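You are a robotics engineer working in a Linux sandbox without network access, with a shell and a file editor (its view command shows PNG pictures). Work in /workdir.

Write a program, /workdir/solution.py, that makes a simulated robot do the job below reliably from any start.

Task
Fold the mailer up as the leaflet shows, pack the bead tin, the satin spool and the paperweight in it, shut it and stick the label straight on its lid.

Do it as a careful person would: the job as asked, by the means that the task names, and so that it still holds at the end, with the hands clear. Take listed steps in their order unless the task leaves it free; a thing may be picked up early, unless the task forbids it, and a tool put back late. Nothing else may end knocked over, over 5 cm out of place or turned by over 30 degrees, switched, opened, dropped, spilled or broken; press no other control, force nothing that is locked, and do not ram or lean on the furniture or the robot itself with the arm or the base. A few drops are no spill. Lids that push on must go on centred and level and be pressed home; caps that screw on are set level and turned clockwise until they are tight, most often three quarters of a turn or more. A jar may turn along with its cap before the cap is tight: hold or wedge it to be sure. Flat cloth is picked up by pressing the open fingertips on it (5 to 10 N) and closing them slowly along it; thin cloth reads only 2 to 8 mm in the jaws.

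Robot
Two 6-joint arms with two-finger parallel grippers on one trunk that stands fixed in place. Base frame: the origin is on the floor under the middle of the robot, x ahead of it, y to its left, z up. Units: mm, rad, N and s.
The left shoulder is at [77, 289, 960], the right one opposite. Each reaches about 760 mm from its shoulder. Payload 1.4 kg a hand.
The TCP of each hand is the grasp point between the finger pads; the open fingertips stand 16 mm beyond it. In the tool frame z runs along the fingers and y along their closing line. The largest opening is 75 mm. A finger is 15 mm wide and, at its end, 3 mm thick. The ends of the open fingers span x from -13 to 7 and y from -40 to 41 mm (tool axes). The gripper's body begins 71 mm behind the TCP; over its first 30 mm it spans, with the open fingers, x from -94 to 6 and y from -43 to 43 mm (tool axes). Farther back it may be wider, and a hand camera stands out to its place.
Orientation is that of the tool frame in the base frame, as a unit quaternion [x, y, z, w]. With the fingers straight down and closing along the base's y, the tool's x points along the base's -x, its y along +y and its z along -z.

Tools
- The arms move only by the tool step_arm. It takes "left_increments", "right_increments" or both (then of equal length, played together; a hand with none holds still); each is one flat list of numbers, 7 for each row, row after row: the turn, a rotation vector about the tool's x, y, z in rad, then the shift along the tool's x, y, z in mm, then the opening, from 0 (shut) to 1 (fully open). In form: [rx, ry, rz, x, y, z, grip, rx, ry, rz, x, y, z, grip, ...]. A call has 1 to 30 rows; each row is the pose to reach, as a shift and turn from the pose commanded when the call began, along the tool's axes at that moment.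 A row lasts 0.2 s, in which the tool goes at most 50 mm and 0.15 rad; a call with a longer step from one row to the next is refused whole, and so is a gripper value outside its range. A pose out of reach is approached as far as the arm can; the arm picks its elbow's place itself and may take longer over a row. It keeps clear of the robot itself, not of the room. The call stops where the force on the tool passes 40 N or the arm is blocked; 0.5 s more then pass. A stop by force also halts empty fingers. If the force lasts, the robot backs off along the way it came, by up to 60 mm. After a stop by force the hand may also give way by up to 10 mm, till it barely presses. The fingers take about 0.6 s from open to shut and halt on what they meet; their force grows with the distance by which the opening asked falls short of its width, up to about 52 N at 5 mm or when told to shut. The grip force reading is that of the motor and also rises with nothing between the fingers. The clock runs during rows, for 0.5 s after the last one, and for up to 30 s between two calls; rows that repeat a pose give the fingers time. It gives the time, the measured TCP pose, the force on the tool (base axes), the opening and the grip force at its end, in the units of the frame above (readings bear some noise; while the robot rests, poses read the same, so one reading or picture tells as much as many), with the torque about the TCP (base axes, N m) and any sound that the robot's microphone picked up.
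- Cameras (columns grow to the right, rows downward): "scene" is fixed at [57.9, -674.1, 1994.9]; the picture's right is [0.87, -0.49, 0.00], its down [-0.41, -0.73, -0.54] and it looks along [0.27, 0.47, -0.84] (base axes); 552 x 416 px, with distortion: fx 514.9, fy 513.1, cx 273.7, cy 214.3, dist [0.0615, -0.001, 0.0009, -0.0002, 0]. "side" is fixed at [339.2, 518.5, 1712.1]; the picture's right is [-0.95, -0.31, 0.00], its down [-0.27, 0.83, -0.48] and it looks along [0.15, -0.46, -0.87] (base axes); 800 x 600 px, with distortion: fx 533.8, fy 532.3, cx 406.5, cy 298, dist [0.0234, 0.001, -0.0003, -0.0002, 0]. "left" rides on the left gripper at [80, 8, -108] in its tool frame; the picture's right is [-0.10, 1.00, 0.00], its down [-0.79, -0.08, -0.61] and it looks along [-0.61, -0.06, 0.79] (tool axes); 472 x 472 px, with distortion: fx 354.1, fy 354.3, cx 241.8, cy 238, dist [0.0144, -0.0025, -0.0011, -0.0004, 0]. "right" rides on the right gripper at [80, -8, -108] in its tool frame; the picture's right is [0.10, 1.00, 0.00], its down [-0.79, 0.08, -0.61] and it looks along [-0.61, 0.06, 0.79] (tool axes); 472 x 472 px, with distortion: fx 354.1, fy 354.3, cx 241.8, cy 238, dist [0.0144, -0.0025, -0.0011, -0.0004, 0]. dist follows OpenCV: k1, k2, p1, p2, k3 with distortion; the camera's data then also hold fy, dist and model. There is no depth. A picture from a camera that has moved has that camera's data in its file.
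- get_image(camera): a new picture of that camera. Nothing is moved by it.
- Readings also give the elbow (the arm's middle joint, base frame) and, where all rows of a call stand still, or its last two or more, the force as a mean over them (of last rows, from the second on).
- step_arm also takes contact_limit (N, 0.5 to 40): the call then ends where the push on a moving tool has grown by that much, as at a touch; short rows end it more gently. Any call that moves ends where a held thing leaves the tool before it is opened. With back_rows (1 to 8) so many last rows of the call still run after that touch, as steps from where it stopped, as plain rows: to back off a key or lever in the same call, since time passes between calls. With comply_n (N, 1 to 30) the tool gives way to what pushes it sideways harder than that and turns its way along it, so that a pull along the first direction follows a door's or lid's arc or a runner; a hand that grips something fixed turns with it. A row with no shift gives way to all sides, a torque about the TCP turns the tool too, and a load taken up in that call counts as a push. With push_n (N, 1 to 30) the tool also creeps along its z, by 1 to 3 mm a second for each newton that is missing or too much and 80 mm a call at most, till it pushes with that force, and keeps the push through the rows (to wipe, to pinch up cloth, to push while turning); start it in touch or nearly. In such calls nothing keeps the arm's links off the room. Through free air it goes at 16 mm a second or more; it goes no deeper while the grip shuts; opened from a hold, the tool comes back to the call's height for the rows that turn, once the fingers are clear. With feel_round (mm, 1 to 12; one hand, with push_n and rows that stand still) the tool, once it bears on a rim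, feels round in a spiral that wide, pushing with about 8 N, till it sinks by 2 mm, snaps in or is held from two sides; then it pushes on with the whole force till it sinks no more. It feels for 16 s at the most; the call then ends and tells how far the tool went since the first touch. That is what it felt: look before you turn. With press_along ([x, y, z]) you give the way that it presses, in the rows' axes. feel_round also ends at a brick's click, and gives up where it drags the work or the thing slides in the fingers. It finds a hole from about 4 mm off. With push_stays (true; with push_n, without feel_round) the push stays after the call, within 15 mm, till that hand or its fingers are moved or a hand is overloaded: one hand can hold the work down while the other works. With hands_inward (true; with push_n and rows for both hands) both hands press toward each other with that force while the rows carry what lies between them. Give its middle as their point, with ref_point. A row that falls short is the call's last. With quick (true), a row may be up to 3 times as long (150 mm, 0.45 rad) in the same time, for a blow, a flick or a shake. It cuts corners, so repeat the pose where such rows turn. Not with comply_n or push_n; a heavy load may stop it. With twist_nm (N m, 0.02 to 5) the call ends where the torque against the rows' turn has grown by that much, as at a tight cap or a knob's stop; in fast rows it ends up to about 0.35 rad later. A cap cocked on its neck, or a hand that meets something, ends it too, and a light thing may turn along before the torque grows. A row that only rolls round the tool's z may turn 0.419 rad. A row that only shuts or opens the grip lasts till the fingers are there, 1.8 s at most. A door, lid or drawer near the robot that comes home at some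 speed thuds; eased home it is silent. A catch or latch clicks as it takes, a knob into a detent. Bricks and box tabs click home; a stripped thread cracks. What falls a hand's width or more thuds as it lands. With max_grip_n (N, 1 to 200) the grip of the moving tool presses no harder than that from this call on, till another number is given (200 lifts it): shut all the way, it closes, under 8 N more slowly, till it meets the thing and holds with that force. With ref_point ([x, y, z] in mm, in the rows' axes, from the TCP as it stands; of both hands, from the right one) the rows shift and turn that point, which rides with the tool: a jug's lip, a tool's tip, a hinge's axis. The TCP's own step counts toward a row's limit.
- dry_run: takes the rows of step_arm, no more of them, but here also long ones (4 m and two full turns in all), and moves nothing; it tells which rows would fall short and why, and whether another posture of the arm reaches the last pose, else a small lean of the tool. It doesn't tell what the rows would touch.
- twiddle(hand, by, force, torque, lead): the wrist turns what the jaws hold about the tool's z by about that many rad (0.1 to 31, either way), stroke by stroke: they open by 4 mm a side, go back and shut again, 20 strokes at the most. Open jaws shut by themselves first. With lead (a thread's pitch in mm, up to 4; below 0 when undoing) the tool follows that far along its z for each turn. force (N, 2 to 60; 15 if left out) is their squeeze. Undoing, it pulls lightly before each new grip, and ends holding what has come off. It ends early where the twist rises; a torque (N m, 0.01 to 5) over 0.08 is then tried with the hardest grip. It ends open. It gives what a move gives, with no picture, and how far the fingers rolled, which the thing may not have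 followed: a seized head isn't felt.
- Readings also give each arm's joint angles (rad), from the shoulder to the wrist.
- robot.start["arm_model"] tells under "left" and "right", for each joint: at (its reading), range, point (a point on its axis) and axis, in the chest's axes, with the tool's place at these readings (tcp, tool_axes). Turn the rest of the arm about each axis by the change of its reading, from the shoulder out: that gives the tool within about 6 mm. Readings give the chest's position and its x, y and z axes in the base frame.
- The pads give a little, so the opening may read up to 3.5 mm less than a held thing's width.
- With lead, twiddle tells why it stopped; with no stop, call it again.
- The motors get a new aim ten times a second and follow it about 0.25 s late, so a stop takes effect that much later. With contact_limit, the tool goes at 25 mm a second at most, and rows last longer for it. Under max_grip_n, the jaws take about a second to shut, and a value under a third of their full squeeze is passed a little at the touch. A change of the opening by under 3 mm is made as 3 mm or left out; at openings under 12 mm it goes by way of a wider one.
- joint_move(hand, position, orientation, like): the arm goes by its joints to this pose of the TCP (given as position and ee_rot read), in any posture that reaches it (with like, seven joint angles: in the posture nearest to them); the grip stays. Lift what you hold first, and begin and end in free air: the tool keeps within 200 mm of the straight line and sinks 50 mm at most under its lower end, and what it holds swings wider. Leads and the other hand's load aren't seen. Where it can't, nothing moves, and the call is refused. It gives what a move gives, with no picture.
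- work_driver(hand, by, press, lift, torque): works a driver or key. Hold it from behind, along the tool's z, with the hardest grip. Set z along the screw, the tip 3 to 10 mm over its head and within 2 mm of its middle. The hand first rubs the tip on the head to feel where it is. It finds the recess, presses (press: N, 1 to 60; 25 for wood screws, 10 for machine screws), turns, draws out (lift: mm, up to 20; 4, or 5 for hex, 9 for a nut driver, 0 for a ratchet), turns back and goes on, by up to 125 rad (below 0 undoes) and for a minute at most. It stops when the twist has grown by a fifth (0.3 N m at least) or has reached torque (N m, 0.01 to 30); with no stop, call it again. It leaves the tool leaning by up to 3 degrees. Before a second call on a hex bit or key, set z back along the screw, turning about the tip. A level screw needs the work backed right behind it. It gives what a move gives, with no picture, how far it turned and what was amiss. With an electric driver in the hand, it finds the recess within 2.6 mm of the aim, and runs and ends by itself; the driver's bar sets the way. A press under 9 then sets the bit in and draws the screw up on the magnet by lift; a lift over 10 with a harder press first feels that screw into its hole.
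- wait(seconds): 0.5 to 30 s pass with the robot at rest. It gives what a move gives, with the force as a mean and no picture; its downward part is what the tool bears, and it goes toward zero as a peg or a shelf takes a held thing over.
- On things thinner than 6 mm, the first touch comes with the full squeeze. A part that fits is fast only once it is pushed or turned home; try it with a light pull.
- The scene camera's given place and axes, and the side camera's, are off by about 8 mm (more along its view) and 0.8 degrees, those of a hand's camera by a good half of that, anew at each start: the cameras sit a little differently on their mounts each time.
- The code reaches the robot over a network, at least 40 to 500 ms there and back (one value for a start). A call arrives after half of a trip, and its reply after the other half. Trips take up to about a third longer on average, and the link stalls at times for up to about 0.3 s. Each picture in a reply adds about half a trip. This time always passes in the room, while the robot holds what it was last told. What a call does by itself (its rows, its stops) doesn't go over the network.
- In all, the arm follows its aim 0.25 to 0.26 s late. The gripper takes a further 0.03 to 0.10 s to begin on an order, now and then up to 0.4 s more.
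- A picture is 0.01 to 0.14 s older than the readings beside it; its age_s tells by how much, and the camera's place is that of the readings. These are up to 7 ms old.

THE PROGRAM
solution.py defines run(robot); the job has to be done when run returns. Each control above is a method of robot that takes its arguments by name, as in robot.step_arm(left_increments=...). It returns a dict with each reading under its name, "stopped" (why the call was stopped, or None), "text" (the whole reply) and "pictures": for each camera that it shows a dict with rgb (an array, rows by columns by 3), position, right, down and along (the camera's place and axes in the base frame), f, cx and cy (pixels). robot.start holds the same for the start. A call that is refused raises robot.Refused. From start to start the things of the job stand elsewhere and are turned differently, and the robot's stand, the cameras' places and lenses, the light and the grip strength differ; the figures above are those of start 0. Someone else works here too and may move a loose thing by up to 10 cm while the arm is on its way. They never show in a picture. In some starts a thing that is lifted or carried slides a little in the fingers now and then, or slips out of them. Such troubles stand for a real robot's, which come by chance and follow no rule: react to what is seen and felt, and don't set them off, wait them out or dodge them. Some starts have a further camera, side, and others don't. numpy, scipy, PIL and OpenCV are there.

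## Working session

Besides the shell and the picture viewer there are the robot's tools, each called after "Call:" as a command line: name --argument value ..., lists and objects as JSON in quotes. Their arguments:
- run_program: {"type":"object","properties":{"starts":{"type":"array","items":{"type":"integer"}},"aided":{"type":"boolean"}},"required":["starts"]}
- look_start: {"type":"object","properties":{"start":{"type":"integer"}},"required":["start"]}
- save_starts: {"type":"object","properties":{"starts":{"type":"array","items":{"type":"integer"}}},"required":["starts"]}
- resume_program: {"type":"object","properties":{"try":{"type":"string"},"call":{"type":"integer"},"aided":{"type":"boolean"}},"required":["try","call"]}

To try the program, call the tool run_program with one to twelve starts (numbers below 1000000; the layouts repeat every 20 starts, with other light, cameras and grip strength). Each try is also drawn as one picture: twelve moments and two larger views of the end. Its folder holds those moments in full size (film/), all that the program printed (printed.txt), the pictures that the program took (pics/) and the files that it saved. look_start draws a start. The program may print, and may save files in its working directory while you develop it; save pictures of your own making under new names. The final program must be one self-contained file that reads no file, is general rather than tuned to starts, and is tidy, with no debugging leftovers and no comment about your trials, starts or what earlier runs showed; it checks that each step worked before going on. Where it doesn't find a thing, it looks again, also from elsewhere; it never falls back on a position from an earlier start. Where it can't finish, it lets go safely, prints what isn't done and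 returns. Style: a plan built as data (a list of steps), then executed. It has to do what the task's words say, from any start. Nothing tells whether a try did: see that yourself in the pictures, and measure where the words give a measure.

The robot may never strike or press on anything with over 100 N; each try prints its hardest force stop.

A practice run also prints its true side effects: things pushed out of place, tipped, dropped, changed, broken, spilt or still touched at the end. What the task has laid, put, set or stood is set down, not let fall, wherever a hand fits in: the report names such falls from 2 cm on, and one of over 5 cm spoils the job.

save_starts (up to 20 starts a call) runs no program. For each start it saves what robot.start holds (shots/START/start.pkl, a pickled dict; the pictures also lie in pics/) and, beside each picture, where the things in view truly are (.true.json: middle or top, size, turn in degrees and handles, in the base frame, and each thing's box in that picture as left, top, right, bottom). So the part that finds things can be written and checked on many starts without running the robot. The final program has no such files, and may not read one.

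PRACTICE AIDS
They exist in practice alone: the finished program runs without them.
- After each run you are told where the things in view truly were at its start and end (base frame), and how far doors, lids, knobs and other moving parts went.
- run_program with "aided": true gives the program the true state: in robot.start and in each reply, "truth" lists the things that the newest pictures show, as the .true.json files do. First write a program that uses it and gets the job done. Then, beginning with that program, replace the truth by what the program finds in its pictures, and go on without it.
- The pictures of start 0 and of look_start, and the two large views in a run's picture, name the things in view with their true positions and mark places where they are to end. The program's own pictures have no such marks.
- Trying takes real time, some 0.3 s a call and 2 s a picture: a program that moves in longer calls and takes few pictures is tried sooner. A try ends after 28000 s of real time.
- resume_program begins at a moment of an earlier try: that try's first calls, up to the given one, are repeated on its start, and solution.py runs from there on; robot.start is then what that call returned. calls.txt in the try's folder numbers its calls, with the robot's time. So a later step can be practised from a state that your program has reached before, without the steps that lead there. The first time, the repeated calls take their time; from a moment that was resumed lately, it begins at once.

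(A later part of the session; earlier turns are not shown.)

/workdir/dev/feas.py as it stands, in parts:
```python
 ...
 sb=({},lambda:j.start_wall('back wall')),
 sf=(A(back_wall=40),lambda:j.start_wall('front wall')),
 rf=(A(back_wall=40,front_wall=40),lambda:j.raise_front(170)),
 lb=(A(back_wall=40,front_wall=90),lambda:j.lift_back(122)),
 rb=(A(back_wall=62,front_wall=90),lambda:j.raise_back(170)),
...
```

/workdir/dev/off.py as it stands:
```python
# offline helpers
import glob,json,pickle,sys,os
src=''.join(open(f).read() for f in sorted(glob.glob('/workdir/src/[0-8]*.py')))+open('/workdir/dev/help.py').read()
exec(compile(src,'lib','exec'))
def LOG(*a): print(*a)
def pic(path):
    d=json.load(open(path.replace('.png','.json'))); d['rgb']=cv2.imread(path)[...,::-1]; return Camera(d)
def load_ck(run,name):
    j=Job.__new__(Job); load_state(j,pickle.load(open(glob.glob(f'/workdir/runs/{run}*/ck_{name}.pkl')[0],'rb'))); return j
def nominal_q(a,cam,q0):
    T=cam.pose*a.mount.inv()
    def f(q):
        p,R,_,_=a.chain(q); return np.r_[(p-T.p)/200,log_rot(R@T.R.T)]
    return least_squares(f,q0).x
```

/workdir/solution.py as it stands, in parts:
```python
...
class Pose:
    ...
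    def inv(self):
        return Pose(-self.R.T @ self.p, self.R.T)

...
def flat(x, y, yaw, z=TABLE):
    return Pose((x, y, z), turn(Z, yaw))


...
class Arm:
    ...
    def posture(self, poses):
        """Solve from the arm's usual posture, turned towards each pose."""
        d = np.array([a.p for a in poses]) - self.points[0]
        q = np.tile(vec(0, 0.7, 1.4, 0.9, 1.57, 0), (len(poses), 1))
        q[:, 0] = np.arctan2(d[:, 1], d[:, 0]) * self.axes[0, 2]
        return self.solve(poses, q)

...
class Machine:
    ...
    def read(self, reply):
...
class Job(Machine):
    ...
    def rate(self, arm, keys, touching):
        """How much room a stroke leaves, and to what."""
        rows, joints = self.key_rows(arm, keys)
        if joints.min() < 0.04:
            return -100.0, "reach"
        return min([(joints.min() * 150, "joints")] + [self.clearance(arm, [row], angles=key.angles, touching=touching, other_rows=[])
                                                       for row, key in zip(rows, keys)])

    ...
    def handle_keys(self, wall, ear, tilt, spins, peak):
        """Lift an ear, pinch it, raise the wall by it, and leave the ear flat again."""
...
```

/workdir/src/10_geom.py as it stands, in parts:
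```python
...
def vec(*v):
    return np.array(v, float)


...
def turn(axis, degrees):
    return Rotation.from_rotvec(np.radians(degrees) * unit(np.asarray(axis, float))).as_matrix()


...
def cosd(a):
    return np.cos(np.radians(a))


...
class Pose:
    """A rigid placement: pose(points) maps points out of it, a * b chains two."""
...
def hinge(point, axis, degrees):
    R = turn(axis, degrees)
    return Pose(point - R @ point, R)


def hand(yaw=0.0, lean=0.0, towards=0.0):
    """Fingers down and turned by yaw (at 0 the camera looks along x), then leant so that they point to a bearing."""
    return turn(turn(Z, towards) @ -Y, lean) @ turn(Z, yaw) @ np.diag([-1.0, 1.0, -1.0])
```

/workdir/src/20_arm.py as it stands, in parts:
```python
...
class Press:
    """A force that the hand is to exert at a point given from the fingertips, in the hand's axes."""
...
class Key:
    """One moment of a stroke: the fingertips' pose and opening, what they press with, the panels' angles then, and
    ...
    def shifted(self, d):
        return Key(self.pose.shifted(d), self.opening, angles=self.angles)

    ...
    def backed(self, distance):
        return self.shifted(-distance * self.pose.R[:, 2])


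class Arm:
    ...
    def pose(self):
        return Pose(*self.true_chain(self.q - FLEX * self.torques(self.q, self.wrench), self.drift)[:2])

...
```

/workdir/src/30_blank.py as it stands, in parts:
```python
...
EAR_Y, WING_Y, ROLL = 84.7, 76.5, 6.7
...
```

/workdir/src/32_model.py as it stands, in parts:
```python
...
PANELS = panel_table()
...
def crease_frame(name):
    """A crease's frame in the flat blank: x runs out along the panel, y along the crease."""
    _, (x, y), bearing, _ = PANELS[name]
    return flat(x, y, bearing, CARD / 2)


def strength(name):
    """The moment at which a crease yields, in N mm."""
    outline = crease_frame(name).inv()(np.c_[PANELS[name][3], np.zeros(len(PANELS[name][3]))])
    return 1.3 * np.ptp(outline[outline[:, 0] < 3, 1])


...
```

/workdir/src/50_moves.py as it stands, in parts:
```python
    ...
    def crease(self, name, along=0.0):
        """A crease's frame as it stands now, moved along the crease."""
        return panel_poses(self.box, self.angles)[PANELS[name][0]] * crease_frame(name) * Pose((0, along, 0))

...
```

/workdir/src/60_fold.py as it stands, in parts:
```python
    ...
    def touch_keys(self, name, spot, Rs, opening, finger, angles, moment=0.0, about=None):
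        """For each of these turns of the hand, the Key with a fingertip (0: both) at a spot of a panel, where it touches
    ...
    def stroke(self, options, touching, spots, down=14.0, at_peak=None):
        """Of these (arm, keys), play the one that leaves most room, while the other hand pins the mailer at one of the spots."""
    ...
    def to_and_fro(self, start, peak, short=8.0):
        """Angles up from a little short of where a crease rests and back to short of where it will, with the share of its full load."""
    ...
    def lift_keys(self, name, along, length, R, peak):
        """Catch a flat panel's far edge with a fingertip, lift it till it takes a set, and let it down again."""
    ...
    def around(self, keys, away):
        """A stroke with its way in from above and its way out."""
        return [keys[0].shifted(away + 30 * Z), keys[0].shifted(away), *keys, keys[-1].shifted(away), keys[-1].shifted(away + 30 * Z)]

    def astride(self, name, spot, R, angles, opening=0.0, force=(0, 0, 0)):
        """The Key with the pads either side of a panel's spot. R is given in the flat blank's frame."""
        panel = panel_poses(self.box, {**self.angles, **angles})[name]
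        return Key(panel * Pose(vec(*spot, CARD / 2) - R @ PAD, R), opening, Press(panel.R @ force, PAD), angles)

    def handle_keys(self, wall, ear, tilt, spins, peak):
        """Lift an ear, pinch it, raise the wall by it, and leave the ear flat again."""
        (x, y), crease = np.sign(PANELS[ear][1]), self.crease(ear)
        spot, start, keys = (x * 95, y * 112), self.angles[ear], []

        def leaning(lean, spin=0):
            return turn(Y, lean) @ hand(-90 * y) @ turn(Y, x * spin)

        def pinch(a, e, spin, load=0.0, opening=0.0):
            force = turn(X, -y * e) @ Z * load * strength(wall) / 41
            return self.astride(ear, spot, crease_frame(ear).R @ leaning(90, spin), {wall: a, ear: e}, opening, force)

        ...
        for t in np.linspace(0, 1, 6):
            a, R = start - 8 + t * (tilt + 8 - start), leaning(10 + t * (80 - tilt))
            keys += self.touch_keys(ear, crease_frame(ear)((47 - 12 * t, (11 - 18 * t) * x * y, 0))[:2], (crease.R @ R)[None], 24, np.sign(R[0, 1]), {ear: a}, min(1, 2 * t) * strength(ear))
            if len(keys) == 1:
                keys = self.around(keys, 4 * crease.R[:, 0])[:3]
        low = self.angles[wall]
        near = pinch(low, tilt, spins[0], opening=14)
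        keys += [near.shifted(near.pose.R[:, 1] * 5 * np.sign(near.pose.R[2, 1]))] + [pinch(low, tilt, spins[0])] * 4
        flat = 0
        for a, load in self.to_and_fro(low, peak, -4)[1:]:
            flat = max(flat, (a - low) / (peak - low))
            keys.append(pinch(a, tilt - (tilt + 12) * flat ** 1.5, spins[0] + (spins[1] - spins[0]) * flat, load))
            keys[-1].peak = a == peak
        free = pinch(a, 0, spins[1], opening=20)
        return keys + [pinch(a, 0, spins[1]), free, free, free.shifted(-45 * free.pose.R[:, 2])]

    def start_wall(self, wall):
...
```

View /workdir/v/m.jpg

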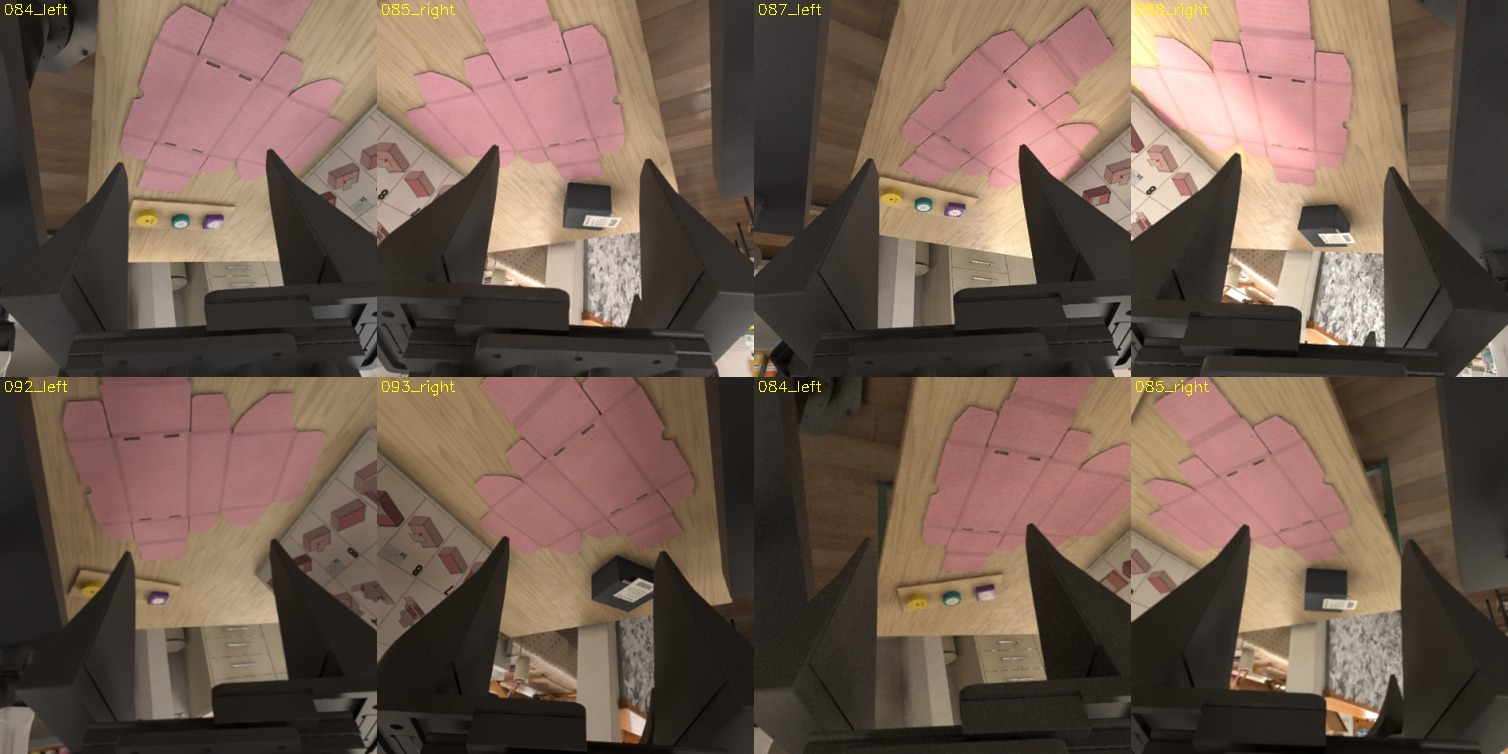

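```bash
cd /workdir && pkill -f feas.py; for r in 044 045 046 047 048; do d=$(ls -d runs/${r}_*); echo "== $d"; sed -n '/^def experiment/,/^RESUME/p' $d/solution.py | grep -v RESUME | cut -c1-200; done; grep -hE 'stroke|state' runs/04[4-8]*/log.txt | cut -c1-200; diff <(sed -n '/def handle_keys/,/def flap_spots/p' runs/048*/solution.py | head -42) <(sed -n '/def handle_keys/,/def flap_spots/p' src/60_fold.py) | head -40
```

```text
== runs/044_start14
def experiment(j):
    L,R=j.arms; j.angles['back wall']=41
    j.start_wall('front wall'); sync(j); ckpt(j,'fstart')
    if j.angles['front wall']<8: return
    j.raise_back(118); sync(j); ckpt(j,'back2')
    j.raise_back(148,20); snap(j,'b','side'); sync(j); ckpt(j,'back')
    j.raise_front(100); sync(j); ckpt(j,'front1')
    j.raise_front(150,20); snap(j,'f'); sync(j); ckpt(j,'front')
    for ear in ('right front ear','right back ear','left front ear','left back ear'):
        j.fold_ear(ear,152); sync(j); ckpt(j,ear.replace(' ',''))
    snap(j,'e','side','scene')

== runs/045_start14
def experiment(j):
    L,R=j.arms; j.angles['back wall']=41
    j.start_wall('front wall'); sync(j); ckpt(j,'fstart')
    if j.angles['front wall']<8: return
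    j.raise_back(118); sync(j); ckpt(j,'back2')
    j.raise_back(148,20); snap(j,'b','side'); sync(j); ckpt(j,'back')
    j.raise_front(100); sync(j); ckpt(j,'front1')
    j.raise_front(150,20); snap(j,'f'); sync(j); ckpt(j,'front')
    for ear in ('right front ear','right back ear','left front ear','left back ear'):
        j.fold_ear(ear,152); sync(j); ckpt(j,ear.replace(' ',''))
    snap(j,'e','side','scene')

== runs/046_start14
def experiment(j):
    global PARTS; PARTS=8
    L,R=j.arms; j.angles['back wall']=41
    k=j.handle_keys('front wall','left front ear',48,(20,60),100)
    if MOCK:
        for q in k[14:]: P=j.box.inv()*q.pose; LOG('key',P.p,P.R[:,2],P.R[:,0],q.opening,j.box.R.T@q.press.force,np.round(list(q.angles.values())),j.rate(L,[q],['left front ear','front wall']))
    j.start_wall('front wall'); sync(j); ckpt(j,'fstart'); snap(j,'f')

== runs/047_start14
def experiment(j):
    L,R=j.arms; rng=np.random.default_rng(1); out=[]
    for a in j.arms: a.errors[:]=0
    j.park(L,R)
    z=np.zeros(6)
    while len(out)<260:
        oL,oR=rng.choice([0,.33,.8],2)
        HR=hand(rng.uniform(-110,110),rng.uniform(0,50),rng.uniform(-30,210)); HL=hand(rng.uniform(-110,110),rng.uniform(0,55),rng.uniform(-210,30))
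        pR=vec(rng.uniform(380,470),rng.uniform(-40,80),900)
        d=unit(vec(rng.normal()*.6,1,rng.normal()*.3)); off=rng.normal(size=3)*25
        ts=np.arange(300,0,-2.5); PL=[Pose(pR+off+d*t,HL) for t in ts]
        (qR,),(r,)=R.posture([Pose(pR,HR)]); qL,rl=L.posture(PL)
        if r<.1: continue
        g=gap(arm_balls(L,[(q,oL,z) for q in qL]),arm_balls(R,[(qR,oR,z)]))
        if g.min()>0 or g[0]<70: continue
        e=np.argmax(g<0); s=max(0,e-28)
        if rl[s:e].min()<.1: continue
        def row(a,P,o):
            S=a.sent.inv()*P.shifted(-16*P.R[:,2]); return [float(v) for v in (*log_rot(S.R),*S.p,o)]
        kw=dict(left_increments=sum([row(L,P,oL) for P in [PL[s]]+PL[s:e]],[]),right_increments=row(R,Pose(pR,HR),oR)*(e-s+1))
        if MOCK: out.append(0); continue
        try: t=j.robot.r.dry_run(**kw)['text']
        except Exception as x: t='ERR'+str(x)
        out.append((qL[s:e],qR,oL,oR,g[s:e],t))
    pickle.dump(out,open('self.pkl','wb'))
== runs/048_start14
def experiment(j):
    global PARTS; PARTS=8
    L,R=j.arms; j.angles['back wall']=41
    k=j.handle_keys('front wall','left front ear',48,(20,60),100)
    if MOCK:
        for q in k[14:]: P=j.box.inv()*q.pose; LOG('key',P.p,P.R[:,2],P.R[:,0],q.opening,j.box.R.T@q.press.force,np.round(list(q.angles.values())),j.rate(L,[q],['left front ear','front wall']))
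    j.start_wall('front wall'); sync(j); ckpt(j,'fstart'); snap(j,'f')

  stroke ['left front ear', 'right front ear', 'front wall'] (np.float64(11.59123613215909), 3) (np.float64(14.820344067343637), 'right outer wall') [(15, 'left outer wall', 2), (15, 'right outer wall
  stroke ['left front ear', 'right front ear', 'front wall'] (np.float64(11.24486849410509), 6) (np.float64(14.915435571887507), 'left outer wall') [(15, 'left outer wall', 2), (15, 'right outer wall'
  stroke ['left front ear', 'right front ear', 'front wall'] (np.float64(8.023462492524274), 10) (np.float64(9.1083162765226), 'table') [(13, 'joints', 12), (13, 'joints', 28), (9, 'table', 10), (9, '
    self.stroke(options, ears + [wall], [(x * u, v) for u in (25, 12, 0, -15) for v in (-60, -30, 0, 30, 60)], 16)
  File "solution.py", line 957, in stroke
  stroke ['left front ear', 'right front ear', 'front wall'] (np.float64(6.264246065985724), 26) (np.float64(9.1083162765226), 'table') [(13, 'joints', 12), (13, 'joints', 28), (9, 'table', 10), (9, '
14c14,15
<             start, keys = 8, self.lift_keys(ear, 11 * x * y, 50.4, leaning(10), 28, 10)
---
>             start, keys = 8, self.lift_keys(ear, 11 * x * y, 50.4, leaning(10), 28)
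>             keys[10].peak = False
26a28
>             keys[-1].peak = a == peak
37,42c39
<     def raise_front(self, peak, dwell=0):
<         places = [(arm, "front wall", (-108, arm.side * 30)) for arm in self.arms]
<         self.push(places, "front wall", peak, [(x, y) for x in (-10, 15, 35) for y in (-115, -50, -15, 15, 50, 115)], ((24, 1), (24, -1)), dwell=dwell)
< 
<     def raise_back(self, peak, dwell=0):
<         places = [(arm, f"{arm.name} lid wing", (178, arm.side * 113)) for arm in self.arms]
---
>     def flap_spots(self):
```

```bash
cd /workdir && grep -l "start_wall('back wall')\|start_wall(\"back wall\")" runs/*/solution.py; for r in 039 040 041 042 043; do d=$(ls -d runs/${r}_*); echo "== $d"; sed -n '/^def experiment/,/^RESUME/p' $d/solution.py | grep -v RESUME | cut -c1-160 | head -8; grep -hE 'stroke|state|bw=' $d/log.txt | sed -E 's/np.float64//g' | cut -c1-150 | tail -4; done
```

```text
runs/036_start14/solution.py
runs/037_start14/solution.py
runs/040_start14/solution.py
== runs/039_start14
def experiment(j):
    global PARTS
    L,R=j.arms
    j.angles['back wall']=13.2
    j.raise_back(95); snap(j,'b','side'); sync(j); ckpt(j,'back1')
    if j.angles['back wall']<30: return
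    slide_to(j,420,95,0); ckpt(j,'slid2')
    PARTS=14
96 {'back wall': 73, 'lid': 11, ' lid wing': 16} l at[ 74.5 116.  120.7] err[-6.4 -0.8 -3. ] felt[-0.5  0.5  1.2] op0.0 | M372,95,741 4 t0 Lbe=18.0 Ll
97 {'back wall': 95, 'lid': 11, ' lid wing': 16} l at[ 15.2 115.3 118.1] err[-9.5  0.7 -4.5] felt[-0.2  0.2  0.9] op0.0 | M372,95,741 4 t0 Lbe=18.0 Ll
99 {'back wall': 60, 'lid': 1, ' lid wing': 1} l at[134.5 114.2 101.1] err[-1.4 -1.4  1.2] felt[ 0.2 -0.  -0.2] op0.0 | M372,95,741 4 t0 Lbe=18.0 Llid
100 {'back wall': 49, 'lid': 0, ' lid wing': 0} l at[163.9 148.5 100. ] err[-1.  -1.5 -1.4] felt[-0.3  0.3  0.6] op0.0 | M372,95,741 4 t0 Lbe=18.0 Lli
== runs/040_start14
def experiment(j):
    global PARTS
    L,R=j.arms
    PARTS=10
    j.start_wall('back wall'); sync(j); ckpt(j,'bstart')
    PARTS=5
    if j.angles['back wall']<15: return
    j.raise_back(95); snap(j,'b','side'); sync(j); ckpt(j,'back1')
91 {'back wall': 27, ' back ear': 38} l at[ 81.7 121.1  56.1] err[-0.1  0.4 -4.3] felt[0.2 0.1 1. ] op24.2 | M375,96,741 3 t0 Lbe=18.5 bw=28.9
  stroke ['left lid wing', 'right lid wing'] ((-10.703751566167739), 56) ((-10.703751566167739), 'table') [(-11, 'table', 56), (-17, 'table', 50), (-1
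    self.stroke(options, ["left lid wing", "right lid wing"], lambda keys: [(x, y) for x in (-35, -10, 15) for y in (-125, -50, 0, 50, 125)])
  File "solution.py", line 891, in stroke
== runs/041_start14
def experiment(j):
    L,R=j.arms
    ear='left front ear'; Rh=turn(Y,12)@hand(-90)
    j.pin(R,Key(j.box*Pose((-60,-20,CARD),hand(-30)),PIN),12)
    keys=j.lift_keys(ear,0,50.4,Rh,27,8)
    j.travel(L,keys[0].pose,24); j.follow(L,keys[1:]); j.angles[ear]=8
    for peak,dwell in ((70,0),(70,28),(70,0),(70,0),(100,0),(130,0),(130,28),(155,0),(172,0)):
        ks=j.pad_keys(ear,0,50.4,Rh,j.angles[ear],peak)
== runs/042_start14
def experiment(j):
    L,R=j.arms
    ear='left front ear'; Rh=turn(Y,12)@hand(-90)
    sc,pin=j.best_pin(R,[(x,y) for x in (-80,-40) for y in (-70,-40,0)],12,j.pad_keys(ear,0,50.4,Rh,8,170)); LOG(sc)
    j.pin(R,pin,12)
    keys=j.lift_keys(ear,0,50.4,Rh,27,8)
    j.travel(L,keys[0].pose,24); j.follow(L,keys[1:]); j.angles[ear]=8
    first=True
== runs/043_start14
def experiment(j):
    L,R=j.arms; j.angles['back wall']=29
    j.raise_back(100); sync(j); ckpt(j,'back1')
    if j.angles['back wall']<40: return
    slide_to(j,420,95,0); ckpt(j,'slid2')
    j.start_wall('front wall'); sync(j); ckpt(j,'fstart')
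    if j.angles['front wall']<8: return
    j.raise_back(145,20); snap(j,'b','side'); sync(j); ckpt(j,'back')
101 {'back wall': 100, 'lid': 7, ' lid wing': 8} r at[ 30.2 -114.3 120.6] err[2.8 -0.6 -1.5] felt[-2.4 -0.2 -0.7] op0.0 | M375,96,742 3 t0 bw=97.9 lid
102 off | M375,96,741 3 t0 bw=44.3 lid=0.9 Rlidwg=1.4
  stroke ['left front ear', 'right front ear', 'front wall'] ((8.220762013065855), 6) ((14.820338466495521), 'left outer wall') [(15, 'left outer wall
114 pin r at[-35.8 30.8  5.1] err[-0.8 0.8 -0.1] felt[-0.1 -0.7 -13.7] op60.0 | M409,96,741 3 t0 bw=40.2
```

```bash
cd /workdir && sed -n '/def handle_keys/,/def raise_/p' runs/040*/solution.py | tail -22 | cut -c1-220; grep -h stroke runs/040*/log.txt | sed -E 's/np.float64//g; s/([0-9]\.[0-9])[0-9]+/\1/g' | head -1 | cut -c1-300; cat > /tmp/t1.py <<'E'
exec(open('/workdir/dev/off.py').read())
j=load_ck('081_start3','cal'); j.things={}
ears=['left back ear','right back ear']
for box in (flat(370,90,0),):
  j.box=box
  for peak in (70,85,100):
    for tilt in (48,58):
      for s0 in (20,0,-15):
        print(peak,tilt,s0,[(s1,)+tuple((round(r[0]),r[1][-9:]) for r in [j.rate(j.left,j.handle_keys('back wall',ears[0],tilt,(s0,s1),peak),ears+['back wall'])]) for s1 in (0,15,30,45,60)])
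E
python3 /tmp/t1.py
```

```text
  stroke ['left back ear', 'right back ear', 'back wall'] ((9.5), 0) ((12.2), 'left lid wing') [(12, 'left lid wing', 0), (12, 'right lid wing', 1), (11, 'left lid wing', 4), (11, 'right lid wing', 5), (6, 'left lid wing', 2), (6, 'right lid wing', 3)]
70 48 20 [(0, (-100, 'reach')), (15, (-100, 'reach')), (30, (-100, 'reach')), (45, (-100, 'reach')), (60, (-100, 'reach'))]
70 48 0 [(0, (-100, 'reach')), (15, (-100, 'reach')), (30, (-100, 'reach')), (45, (-100, 'reach')), (60, (-100, 'reach'))]
70 48 -15 [(0, (-100, 'reach')), (15, (-100, 'reach')), (30, (-100, 'reach')), (45, (-100, 'reach')), (60, (-100, 'reach'))]
70 58 20 [(0, (-100, 'reach')), (15, (-100, 'reach')), (30, (-100, 'reach')), (45, (-100, 'reach')), (60, (-100, 'reach'))]
70 58 0 [(0, (-100, 'reach')), (15, (-100, 'reach')), (30, (-100, 'reach')), (45, (-100, 'reach')), (60, (-100, 'reach'))]
70 58 -15 [(0, (-100, 'reach')), (15, (-100, 'reach')), (30, (-100, 'reach')), (45, (-100, 'reach')), (60, (-100, 'reach'))]
85 48 20 [(0, (-100, 'reach')), (15, (-100, 'reach')), (30, (-100, 'reach')), (45, (-100, 'reach')), (60, (-100, 'reach'))]
85 48 0 [(0, (-100, 'reach')), (15, (-100, 'reach')), (30, (-100, 'reach')), (45, (-100, 'reach')), (60, (-100, 'reach'))]
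85 48 -15 [(0, (-100, 'reach')), (15, (-100, 'reach')), (30, (-100, 'reach')), (45, (-100, 'reach')), (60, (-100, 'reach'))]
85 58 20 [(0, (-100, 'reach')), (15, (-100, 'reach')), (30, (-100, 'reach')), (45, (-100, 'reach')), (60, (-100, 'reach'))]
85 58 0 [(0, (-100, 'reach')), (15, (-100, 'reach')), (30, (-100, 'reach')), (45, (-100, 'reach')), (60, (-100, 'reach'))]
85 58 -15 [(0, (-100, 'reach')), (15, (-100, 'reach')), (30, (-100, 'reach')), (45, (-100, 'reach')), (60, (-100, 'reach'))]
100 48 20 [(0, (-100, 'reach')), (15, (-100, 'reach')), (30, (-100, 'reach')), (45, (-100, 'reach')), (60, (-100, 'reach'))]
100 48 0 [(0, (-100, 'reach')), (15, (-100, 'reach')), (30, (-100, 'reach')), (45, (-100, 'reach')), (60, (-100, 'reach'))]
100 48 -15 [(0, (-100, 'reach')), (15, (-100, 'reach')), (30, (-100, 'reach')), (45, (-100, 'reach')), (60, (-100, 'reach'))]
100 58 20 [(0, (-100, 'reach')), (15, (-100, 'reach')), (30, (-100, 'reach')), (45, (-100, 'reach')), (60, (-100, 'reach'))]
100 58 0 [(0, (-100, 'reach')), (15, (-100, 'reach')), (30, (-100, 'reach')), (45, (-100, 'reach')), (60, (-100, 'reach'))]
100 58 -15 [(0, (-100, 'reach')), (15, (-100, 'reach')), (30, (-100, 'reach')), (45, (-100, 'reach')), (60, (-100, 'reach'))]
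```

```bash
cd /workdir && grep -n "def handle_keys" -A36 runs/040*/solution.py | cut -d- -f2- | cut -c1-220 | tail -24;  grep -n "def start_wall" -A6 runs/040*/solution.py | cut -c1-220; cat > /tmp/t1.py <<'E'
exec(open('/workdir/dev/off.py').read())
j=load_ck('081_start3','cal'); j.things={}
ears=['left back ear','right back ear']
j.box=flat(370,90,0)
ks=j.handle_keys('back wall',ears[0],48,(20,30),85)
q,r=j.left.posture([k.pose for k in ks])
for k,a,b in list(zip(ks,q,r))[12::2]: P=j.box.inv()*k.pose; print(np.round(list(k.angles.values())),P.p,P.R[:,2],P.R[:,0],np.degrees(a).round(),round(b,2))
E
python3 /tmp/t1.py
```

```text
960:    def start_wall(self, wall):
961-        """Lift a flat wall part way by one of its ears."""
962-        ears = [f"{side} {wall.split()[0]} ear" for side in ("left", "right")]
963-        x = np.sign(PANELS[wall][1][0])
964-        options = [(arm, self.scoop_keys(wall, ear, lean, roll, 68)) for lean, roll in ((52, 0.6), (52, 0.45), (45, 0.6), (45, 0.45)) for arm, ear in zip(self.arms, ears)]
965-        self.stroke(options, ears + [wall], lambda keys: [(x * u, v) for u in (35, 20) for v in (-60, -30, 0, 30, 60)])
966-
[16.] [ 74.5 121.3  16.6] [-0.  -0.2 -1. ] [-1.  0.  0.] [ 7. 51. 81. 51. 78.  6.] 0.65
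[10.] [ 74.5 122.5  11.6] [-0.  -0.2 -1. ] [-1.  0.  0.] [ 6. 51. 81. 50. 78.  5.] 0.67
[0.] [ 74.5 119.9   2.6] [-0.  -0.2 -1. ] [-1.  0.  0.] [ 7. 53. 81. 48. 78.  6.] 0.69
[19.] [ 81.7 116.8  10.2] [-0.  -0.4 -0.9] [-1.  0.  0.] [ 2. 54. 79. 49. 66.  1.] 0.67
[38.] [ 88.9 107.2  27.5] [-0.  -0.6 -0.8] [-1.  0.  0.] [-1. 56. 75. 53. 53. -3.] 0.61
[ 0. 48.] [91.2 92.3 17.1] [-0.3 -0.6 -0.7] [-0.9  0.2  0.3] [  1.  87.  25.  97.  49. -16.] -1.0
[ 0. 48.] [91.2 96.1 13.7] [-0.3 -0.6 -0.7] [-0.9  0.2  0.3] [  0.  87.  25.  96.  49. -17.] -1.0
[ 0. 48.] [91.2 96.1 13.7] [-0.3 -0.6 -0.7] [-0.9  0.2  0.3] [  0.  87.  25.  96.  49. -17.] -1.0
[21. 40.] [84.3 97.7 24.8] [-0.1 -0.7 -0.7] [-1.   0.3 -0.1] [ -1.  67.  59.  70.  44. -27.] 0.31
[42. 27.] [ 75.5 100.2  31.4] [-0.  -0.8 -0.6] [-0.8  0.4 -0.5] [ -4.  58.  78.  57.  35. -47.] 0.53
[64.  9.] [ 67.4 102.   34.5] [-0.1 -0.9 -0.5] [-0.5  0.5 -0.8] [ -5.  58.  78.  66.  28. -83.] 0.38
[ 85. -12.] [ 60.8 102.1  36.1] [-0.2 -0.8 -0.5] [ 0.   0.5 -0.9] [  -4.   61.   73.   81.   33. -121.] -0.06
[ 66. -12.] [ 71.8 102.1  32. ] [-0.4 -0.8 -0.4] [-0.3  0.5 -0.8] [  -4.   88.   25.  119.   34. -119.] -0.54
[ 47. -12.] [ 80.9 102.1  24.6] [-0.5 -0.8 -0.2] [-0.5  0.5 -0.7] [  -4.   91.   25.  122.   32. -109.] -1.0
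[47.  0.] [ 78.2 102.5  27.1] [-0.3 -0.9 -0.4] [-0.6  0.5 -0.6] [ -4.  99.   7. 125.  31. -95.] -1.0
[47.  0.] [ 93.5 141.4  43.6] [-0.3 -0.9 -0.4] [-0.6  0.5 -0.6] [ -8.  97.   5. 128.  34. -97.] -1.0
```

```bash
cd /workdir && grep -n "def scoop_keys" -A26 runs/040*/solution.py | cut -d- -f2- | cut -c1-220; sed -E 's/np.float64//g' runs/040*/log.txt | head -22 | cut -c1-170; sed -E 's/np.float64//g' runs/048*/log.txt | grep -v '^key' | sed -n 2,16p | cut -c1-170
```

```text
928:    def scoop_keys(self, wall, ear, lean, roll, peak):
        """Lift an ear, slide the outer finger under it to its crease, and lift the wall with it."""
        (x, y), crease, axis = np.sign(PANELS[ear][1]), self.crease(ear), self.crease(wall)
        yaw = -90 * y

        def leaning(back):
            return turn(Y, back) @ hand(yaw)

        def under(radius, angle, reach=98):
            corner, R = vec(0, 12 * np.sign(leaning(lean)[0, 1]), 0), crease.R @ leaning(lean)
            place = self.box((x * reach, y * (EAR_Y + radius * cosd(angle)), max(radius * sind(angle) - 1, 2.7 * sind(lean))))
            return Pose(place - R @ corner, R), corner

        start, keys = self.angles[ear], []
        if start < 10:
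            start, keys = 8, self.lift_keys(ear, 11 * x * y, 50.4, leaning(12), 27, 8)
        for t in np.linspace(0, 1, 6):
            a, spot = start - 8 + t * (98 - lean - start), crease_frame(ear)((47 - 10 * t, 11 * x * y * (1 - t) - 4 * t * x * y, 0))[:2]
            R = leaning(12 + t * (lean - 12))
            keys.append(self.push_key(ear, spot, crease_frame(ear).R @ R, 24, {ear: a}, min(1, 2 * t) * strength(ear), sides=(np.sign(R[0, 1]),)))
            if len(keys) == 1:
                keys = self.around(keys, 4 * crease.R[:, 0])[:3]
        pose, corner = under(5, 90 - lean)
        keys += [Key(pose, 24, Press(self.box.R @ vec(0, -push * y, 0), corner), {ear: 90 - lean}) for push in (2, 4)]
        for a, load in self.to_and_fro(self.angles[wall], peak)[1:]:
            turned = hinge(axis.p, -axis.R[:, 1], a)
            R = turn(-axis.R[:, 1], roll * a) @ pose.R
   pin right [20.  30.   5.2] 60.0 [-0.9  0.5  0. ] [ 0.3  0.4 -0.9] twist 1.0 (18, 'lid')
   pin left [ 20.  -30.    5.2] 60.0 [1.  0.3 0. ] [ 0.1 -0.5 -0.9] twist 1.0 (12, 'other arm')
  stroke ['left back ear', 'right back ear', 'back wall'] ((9.567306395551253), 0) ((12.259268593293635), 'left lid wing') [(12, 'left lid wing', 0), (12, 'right lid wing
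80 pin r at[21.3 32.   6.1] err[1.3 2.  0.9] felt[ -0.7  -1.2 -12.6] op60.0 | M375,96,741 3 t0 
82 {' back ear': 0} l at[ 73.8 123.1   3.3] err[-0.7 -0.3  0.2] felt[ 0.1 -8.  -3. ] op24.8 | M375,96,741 3 t0 
83 {' back ear': 16} l at[ 73.5 121.6  16. ] err[-1.   0.3 -1.1] felt[-0.  -8.  -0.3] op24.8 | M375,96,741 3 t0 Lbe=15.6
84 {' back ear': 7} l at[ 73.3 121.5   9.5] err[-1.2 -1.6  0.5] felt[ 0.2 -7.9 -1.7] op24.8 | M375,96,741 3 t0 Lbe=7.6
85 {' back ear': 8} l at[ 74.5 120.6   5.1] err[-3.   1.1  0.1] felt[ 0.4 -1.   0.3] op24.2 | M375,96,741 3 t0 Lbe=6.6
86 {' back ear': 38} l at[ 87.5 105.1  34.6] err[-2.  -2.1  2.1] felt[ 0.9 -1.   0.9] op24.2 | M375,96,741 3 t0 Lbe=42.6
87 {'back wall': 10, ' back ear': 38} l at[95.4 80.2 16.4] err[-0.8 -1.1 -2.5] felt[-0.6 -3.5  4.3] op24.6 | M375,96,741 3 t0 Lbe=38.9 bw=9.5
88 {'back wall': 39, ' back ear': 38} l at[86.1 80.6 32.4] err[ 2.3 -0.7 -5.8] felt[-5.6 -2.3  7.3] op24.8 | M375,96,741 3 t0 Lbe=39.8 bw=33.8
89 {'back wall': 68, ' back ear': 38} l at[65.7 80.5 46.6] err[ 2.3 -0.7 -2.9] felt[-7.3 -2.4  4.3] op24.6 | M375,96,741 3 t0 Lbe=37.1 bw=70.1
90 {'back wall': 47, ' back ear': 38} l at[79.6 80.1 41.2] err[ 1.  -1.2 -1.3] felt[-2.7  0.1  3. ] op24.4 | M375,96,741 3 t0 Lbe=36.6 bw=50.3
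91 {'back wall': 27, ' back ear': 38} l at[ 81.7 121.1  56.1] err[-0.1  0.4 -4.3] felt[0.2 0.1 1. ] op24.2 | M375,96,741 3 t0 Lbe=18.5 bw=28.9
== ckpt bstart call 94 t 194.0
  slants [8, 8, 17, 17, 18, 18, 18, 18, 19, 19, 19, 19, 22, 22, 24, 24, 25, 25, 25, 25, 26, 26, 26, 26, 27, 27, 29, 29, 29, 29, 30, 30, 30, 30, 30, 30, 31, 31, 34, 34, 34
   pin left [-10. -50.   3.] 0 [1.  0.  0.3] [ 0.3  0.  -1. ] twist 0.56 (17, 'other arm')
  stroke ['left lid wing', 'right lid wing'] ((-10.703751566167739), 56) ((-10.703751566167739), 'table') [(-11, 'table', 56), (-17, 'table', 50), (-17, 'table', 51), (-2
Traceback (most recent call last):
  File "solution.py", line 1085, in run
    experiment(j)
    ~~~~~~~~~~^^^
114 pin r at[-8.8 0.4 2.9] err[1.2 0.4 -0.9] felt[-0.5 -0.5 -15.2] op59.8 | M409,96,741 3 t0 Lbe=18.3 bw=40.2
116 caught l at[-79.6 113.2 24.9] err[-5.1 -4.2 -1.3] felt[0.6 -8. -2.3] op24.6 | M410,93,741 5 t0 Lfe=26.2
117 {'front ear': 8} l at[-77.6 121.7  8.7] err[-3.1 -1.1 -1.3] felt[0.3 0.4 1. ] op23.9 | M411,93,741 6 t0 Lfe=7.2
118 {'front ear': 12} l at[-77.5 116.1  4.1] err[0.6 -3.2 0.4] felt[-0.2 -0.1 0.3] op23.9 | M411,93,741 6 t0 Lfe=6.0
119 {'front ear': 46} l at[-79.8 106.5 29.6] err[9.  3.2 -0.8] felt[-1.3 -2.  1.3] op24.2 | M411,93,741 6 t0 Lfe=33.8
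120 {'ront wall': 0, 'front ear': 58} l at[-92.9 89.2 19.9] err[2.1 -4.1 4.9] felt[-0.2 -0.2 -2.7] op2.3 | M411,93,741 6 t0 Lfe=56.6
121 {'ront wall': 0, 'front ear': 58} l at[-93.  88.8 20. ] err[2. -4.5 5. ] felt[-0.1 -0. -2.5] op2.1 | M411,93,741 6 t0 
122 {'ront wall': 33, 'front ear': 45} l at[-89.4 89.8 28.3] err[-10.6 -6.9 -3.1] felt[5. 4.6 7.7] op2.3 | M409,92,742 7 t0 Lfe=47.1 fw=18.3
123 {'ront wall': 62, 'front ear': 24} l at[-68.3 96.2 33.8] err[-4.6 -5.3 -1.2] felt[4.9 3.1 3.3] op2.3 | M410,93,743 7 t1 Lfe=28.8 fw=55.1 Row=1.1
124 {'ront wall': 90, 'front ear': -2} l at[-53.5 104.5 32.4] err[1. -1.1 -0.8] felt[5.  0.1 -1. ] op2.1 | M413,95,744 5 t2 Lfe=0.4 fw=89.7
125 off | M407,96,741 8 t0 Lfe=7.6 fw=47.3
```

```bash
cd /workdir && python3 - <<'E'
s=open('/workdir/src/60_fold.py').read()
s=s.replace('''    def handle_keys(self, wall, ear, tilt, spins, peak):
        """Lift an ear, pinch it, raise the wall by it, and leave the ear flat again."""
        (x, y), crease = np.sign(PANELS[ear][1]), self.crease(ear)
''','''    def handle_keys(self, wall, ear, tilts, spins, peak):
        """Lift an ear, pinch it and raise the wall by it. Meanwhile the ear's tilt and the hand's spin on it change."""
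        (x, y), crease, tilt = np.sign(PANELS[ear][1]), self.crease(ear), tilts[0]
''')
s=s.replace('''        flat = 0
        for a, load in self.to_and_fro(low, peak, -4)[1:]:
            flat = max(flat, (a - low) / (peak - low))
            keys.append(pinch(a, tilt - (tilt + 12) * flat ** 1.5, spins[0] + (spins[1] - spins[0]) * flat, load))
            keys[-1].peak = a == peak
        free = pinch(a, 0, spins[1], opening=20)
        return keys + [pinch(a, 0, spins[1]), free, free, free.shifted(-45 * free.pose.R[:, 2])]
''','''        gone = 0
        for a, load in self.to_and_fro(low, peak, -4)[1:]:
            gone = max(gone, (a - low) / (peak - low))
            keys.append(pinch(a, np.interp(gone ** 1.5, (0, 1), tilts), np.interp(gone, (0, 1), spins), load))
            keys[-1].peak = a == peak
        last = max(0, tilts[1] - 12)
        free = pinch(a, last, spins[1], opening=20)
        return keys + [pinch(a, last, spins[1]), free, free, free.backed(45)]
''')
open('/workdir/src/60_fold.py','w').write(s)
E
cat > /tmp/t1.py <<'E'
exec(open('/workdir/dev/off.py').read())
j=load_ck('081_start3','cal'); j.things={}
ears=['left back ear','right back ear']
for box in (flat(370,90,0),):
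  j.box=box
  for peak in (85,100):
    for tilts in ((58,58),(58,40),(48,48),(66,66)):
      for s0 in (0,-15):
        print(peak,tilts,s0,*['%d:%d %s;'%(s1,r[0],r[1][-8:]) for s1 in (15,30,45,60) for r in [j.rate(j.left,j.handle_keys('back wall',ears[0],tilts,(s0,s1),peak),ears+['back wall'])]])
E
python3 /tmp/t1.py
```

```text
85 (58, 58) 0 15:-20 table; 30:5 lid wing; 45:-4 lid wing; 60:-100 reach;
85 (58, 58) -15 15:-20 table; 30:5 lid wing; 45:-4 lid wing; 60:-100 reach;
85 (58, 40) 0 15:-24 table; 30:2 lid wing; 45:-100 reach; 60:-100 reach;
85 (58, 40) -15 15:-24 table; 30:2 lid wing; 45:-100 reach; 60:-100 reach;
85 (48, 48) 0 15:-22 table; 30:2 lid wing; 45:-5 lid wing; 60:-100 reach;
85 (48, 48) -15 15:-22 table; 30:2 lid wing; 45:-5 lid wing; 60:-100 reach;
85 (66, 66) 0 15:-100 reach; 30:10 lid wing; 45:-4 lid wing; 60:-100 reach;
85 (66, 66) -15 15:-100 reach; 30:10 lid wing; 45:-4 lid wing; 60:-100 reach;
100 (58, 58) 0 15:-100 reach; 30:-100 reach; 45:-4 lid wing; 60:-9 lid wing;
100 (58, 58) -15 15:-100 reach; 30:-100 reach; 45:-4 lid wing; 60:-9 lid wing;
100 (58, 40) 0 15:-100 reach; 30:-13 table; 45:-5 lid wing; 60:-100 reach;
100 (58, 40) -15 15:-100 reach; 30:-13 table; 45:-5 lid wing; 60:-100 reach;
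100 (48, 48) 0 15:-100 reach; 30:-17 table; 45:-5 lid wing; 60:-10 lid wing;
100 (48, 48) -15 15:-100 reach; 30:-17 table; 45:-5 lid wing; 60:-12 lid wing;
100 (66, 66) 0 15:-100 reach; 30:-100 reach; 45:-4 lid wing; 60:-9 lid wing;
100 (66, 66) -15 15:-100 reach; 30:-100 reach; 45:-4 lid wing; 60:-9 lid wing;
```

```bash
cd /workdir && grep -n "def scoop_keys" -A32 runs/040*/solution.py | cut -d- -f2- | cut -c1-240 | tail -7; grep -n "def push_key" -A22 runs/040*/solution.py | cut -d- -f2- | cut -c1-200 | head -0; sed -E 's/np.float64//g' runs/060*/log.txt | grep -E "back wall|bw=" | cut -c1-170 | head -24
```

```text
            R = turn(-axis.R[:, 1], roll * a) @ pose.R
            force = load * strength(wall) / 40 * turned.R @ self.box.R @ vec(0, -0.8 * y, 1)
            keys.append(Key(Pose(turned(pose(corner)) - R @ corner, R), 24, Press(force, corner), {wall: a, ear: 90 - lean}))
        out = keys[-1].shifted(-50 * keys[-1].pose.R[:, 2])
        return keys + [out]

    def start_wall(self, wall):
131 pin l at[16.7 186.6  6. ] err[1.7 1.6 3.8] felt[ 0.  -0.3 -21. ] op31.7 | M407,96,742 8 t0 Lfe=7.6 Lbe=18.3 fw=47.3 bw=40.0
  state fw=90 bw=40 Lfe=-41 Lbe=18 Rfe=-41
  push back wall 122 [(9.2), (7.9), inf, inf] 8.602877850277308 ('lid', (0, 0), (12.248124401794646)) ('left', ((18.73026662802284), 'left lid wing'), 'slant', [39, 22, 3
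  state fw=90 bw=62 Lfe=-41 Lbe=14 Rfe=-41
  push back wall 170 [(46.8), (40.8), inf, (29.0), (29.7), inf] 30.148505835045132 ('lid', (0, 0), (11.267184027048529)) ('right', ((-2.0179201093299923), 'right lid wing
165 pin l at[-14.5 184.7  7.4] err[0.5 -0.3 3.7] felt[ 0.6 -0.1 -20.7] op32.0 | M418,98,742 11 t0 Lwt=-0.4 bw=62.4
167 [78, 1] off[0. 0. 0.] r at[82.3 -63.6 73.9] err[1.8 -1.6 0.6] felt[0.4 1. 0.4] op0.0 | M418,98,743 11 t1 bw=79.6 Rlidwg=3.3
168 [101, 1] off[-1.3 1.1 -0.4] r at[43.2 -61.  71. ] err[-3.2 -0.1 -6. ] felt[-1.4 -0.2 0.1] op0.0 | M418,98,742 11 t0 Low=-1.1 bw=102.5
169 [124, 1] off[1.8 0.4 4.1] r at[17. -61.9 64.8] err[-2.3 -0.3 -7.5] felt[-2.3 -0.6 -0.8] op0.0 | M418,99,744 11 t2 Liw=2.3 Lwt=2.5 Low=-6.4 Lbe=11.6 bw=124.5 Row=1.7 R
170 [147, 1] off[2.1 0.3 6.5] r at[ 3.6 -61.7 55.6] err[8.1 -0.1 1.6] felt[-3.2 -0.6 -2.9] op0.0 | M418,98,743 11 t1 Lwt=1.2 Low=-3.4 Lbe=2.0 bw=135.3 lid=3.6
171 [170, -40] off[-5.  0.2 0.8] r at[-1.7 -60.4 47.7] err[14.3 1.5 20.4] felt[-3.7 1.1 -6.5] op0.0 | M417,98,742 11 t0 Liw=0.9 Lwt=-0.8 Low=-0.0 Lbe=-8.7 bw=141.2 lid=7.
172 [170, -40] off[-11.6 -1. -14. ] r at[-3.9 -58.8 42.5] err[18.6 4.2 30. ] felt[-4.1 1.1 -8.5] op0.0 | M417,98,742 11 t0 bw=145.0 Rbe=-18.3 Rlidwg=0.2
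173 [170, -40] off[-16.5 -3.2 -25.2] r at[-5.8 -58.1 40.4] err[21.7 7.1 39. ] felt[-3.7  1.8 -10.1] op0.0 | M417,98,742 11 t0 bw=146.9 lid=4.0 Rbe=-23.6
174 [170, -40] off[-20.1 -6. -34.9] r at[-6.6 -57.2 38.6] err[24.5 10.8 47. ] felt[-4.2  1.6 -11.7] op0.0 | M417,98,741 11 t0 bw=148.1 lid=1.8 Rbe=-27.2
176 off | M417,98,742 11 t0 Lbe=-12.2 bw=89.2 Rbe=-16.1
  state fw=88 bw=89 Lfe=-41 Lbe=-12 Rfe=-41? Rbe=-16
```

```bash
cd /workdir && python3 - <<'E'
s=open('/workdir/src/60_fold.py').read()
a=s.index('    def handle_keys'); b=s.index('    def flap_spots')
s=s[:a]+'''    def ear_keys(self, ear, tilt):
        """Catch a flat ear's edge so that it takes a set, get the outer finger under it, and lift it to a tilt."""
        (x, y), crease, start, keys = np.sign(PANELS[ear][1]), self.crease(ear), self.angles[ear], []
        if start < 10:
            start, keys = 8, self.lift_keys(ear, 11 * x * y, 50.4, turn(Y, 10) @ hand(-90 * y), 28)
            keys[10].peak = False
        for t in np.linspace(0, 1, 6):
            a, R = start - 8 + t * (tilt + 8 - start), turn(Y, 10 + t * (80 - tilt)) @ hand(-90 * y)
            spot = crease_frame(ear)((47 - 12 * t, (11 - 18 * t) * x * y, 0))[:2]
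            keys += self.touch_keys(ear, spot, (crease.R @ R)[None], 24, np.sign(R[0, 1]), {ear: a}, min(1, 2 * t) * strength(ear))
            if len(keys) == 1:
                keys = self.around(keys, 4 * crease.R[:, 0])[:3]
        return keys

    def scoop_keys(self, ear, tilt, roll, peak):
        """Slide the outer finger in under a lifted back ear, and lift the back wall with it."""
        y, axis, low = np.sign(PANELS[ear][1][1]), self.crease("back wall"), self.angles["back wall"]
        keys = self.ear_keys(ear, tilt) if low < 8 else []
        R = self.crease(ear).R @ turn(Y, 90 - tilt) @ hand(-90 * y)
        place, corner = self.box((98, y * (EAR_Y + 4), 2.7 * cosd(tilt))), vec(0, -12 * np.sign(R[2, 1]), 0)
        keys += [Key(Pose(place - R @ corner, R), 24, Press(-push * y * self.box.R[:, 1], corner), {ear: tilt}) for push in (2, 4)]
        for a, load in self.to_and_fro(0, peak)[1:]:
            raised, rolled = hinge(axis.p, -axis.R[:, 1], a), turn(-axis.R[:, 1], roll * a) @ R
            force = load * strength("back wall") / 40 * raised.R @ self.box.R @ vec(0, -0.8 * y, 1)
            keys.append(Key(Pose(raised(place) - rolled @ corner, rolled), 24, Press(force, corner), {"back wall": a, ear: tilt}))
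            keys[-1].peak = a == peak
        return keys + [keys[-1].backed(50)]

    def handle_keys(self, ear, tilt, spins, peak):
        """Pinch a lifted front ear, raise the front wall by it, and leave the ear flat again."""
        y, low, keys, gone = np.sign(PANELS[ear][1][1]), self.angles["front wall"], self.ear_keys(ear, tilt), 0

        def pinch(a, e, spin, load=0.0, opening=0.0):
            R = crease_frame(ear).R @ turn(Y, 90) @ hand(-90 * y) @ turn(Y, -spin)
            force = turn(X, -y * e) @ Z * load * strength("front wall") / 41
            return self.astride(ear, (-95, y * 112), R, {"front wall": a, ear: e}, opening, force)

        near = pinch(low, tilt, spins[0], opening=14)
        keys += [near.shifted(near.pose.R[:, 1] * 5 * np.sign(near.pose.R[2, 1]))] + [pinch(low, tilt, spins[0])] * 4
        for a, load in self.to_and_fro(low, peak, -4)[1:]:
            gone = max(gone, (a - low) / (peak - low))
            keys.append(pinch(a, tilt - (tilt + 12) * gone ** 1.5, np.interp(gone, (0, 1), spins), load))
            keys[-1].peak = a == peak
        free = pinch(a, 0, spins[1], opening=20)
        return keys + [pinch(a, 0, spins[1]), free, free, free.backed(45)]

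    def start_wall(self, end):
        """Raise a flat wall part way by one of its ears."""
        ears, x = [f"{arm.name} {end} ear" for arm in self.arms], 1 if end == "back" else -1
        if end == "back":
            strokes = [partial(self.scoop_keys, tilt=tilt, roll=roll, peak=peak) for peak in (80, 70) for tilt in (38, 45) for roll in (0.6, 0.45)]
        else:
            strokes = [partial(self.handle_keys, tilt=tilt, spins=spins, peak=100) for tilt in (48, 58) for spins in product((20, 0), (45, 60, 75, 30))]
        self.stroke([(arm, stroke(ear)) for stroke in strokes for arm, ear in zip(self.arms, ears)], ears + [end + " wall"],
                    [(x * u, v) for u in (35, 22, 10, -10) for v in (-70, -45, -20, 0, 20, 45, 70)], 16)

'''+s[b:]
open('/workdir/src/60_fold.py','w').write(s)
E
sed -i "s/start_wall('back wall')/start_wall('back')/; s/start_wall('front wall')/start_wall('front')/; s/lb=(A(back_wall=40/lb=(A(back_wall=30/; s/sf=(A(back_wall=40/sf=(A(back_wall=30/; s/rf=(A(back_wall=40/rf=(A(back_wall=30/" dev/feas.py
cat > /tmp/t1.py <<'E'
exec(open('/workdir/dev/off.py').read())
j=load_ck('081_start3','cal'); j.things={}
ears=['left back ear','right back ear']
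for box in (flat(370,90,0),):
  j.box=box
  for peak in (70,80,90):
    for tilt in (30,38,45,52):
        print(peak,tilt,*['%.2f:%d %s;'%(r1,r[0],r[1][-8:]) for r1 in (.3,.45,.6,.75) for r in [j.rate(j.left,j.scoop_keys(ears[0],tilt,r1,peak),ears+['back wall'])]])
E
python3 /tmp/t1.py
```

```text
70 30 0.30:4 lid wing; 0.45:13 lid wing; 0.60:12 ner wall; 0.75:-8 ner wall;
70 38 0.30:6 lid wing; 0.45:6 lid wing; 0.60:12 lid wing; 0.75:0 ner wall;
70 45 0.30:-1 lid wing; 0.45:1 lid wing; 0.60:10 lid wing; 0.75:9 ner wall;
70 52 0.30:-4 lid wing; 0.45:2 lid wing; 0.60:10 lid wing; 0.75:14 lid wing;
80 30 0.30:-5 lid wing; 0.45:10 lid wing; 0.60:2 ner wall; 0.75:-20 ner wall;
80 38 0.30:-4 lid wing; 0.45:6 lid wing; 0.60:8 lid wing; 0.75:-10 ner wall;
80 45 0.30:-3 lid wing; 0.45:1 lid wing; 0.60:6 lid wing; 0.75:-4 table;
80 52 0.30:-8 lid wing; 0.45:1 lid wing; 0.60:8 lid wing; 0.75:0 table;
90 30 0.30:-5 lid wing; 0.45:3 lid wing; 0.60:-7 ner wall; 0.75:-30 table;
90 38 0.30:-4 lid wing; 0.45:5 lid wing; 0.60:2 table; 0.75:-25 table;
90 45 0.30:-4 lid wing; 0.45:-1 lid wing; 0.60:2 lid wing; 0.75:-20 table;
90 52 0.30:-9 lid wing; 0.45:-5 lid wing; 0.60:5 lid wing; 0.75:-16 table;
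```

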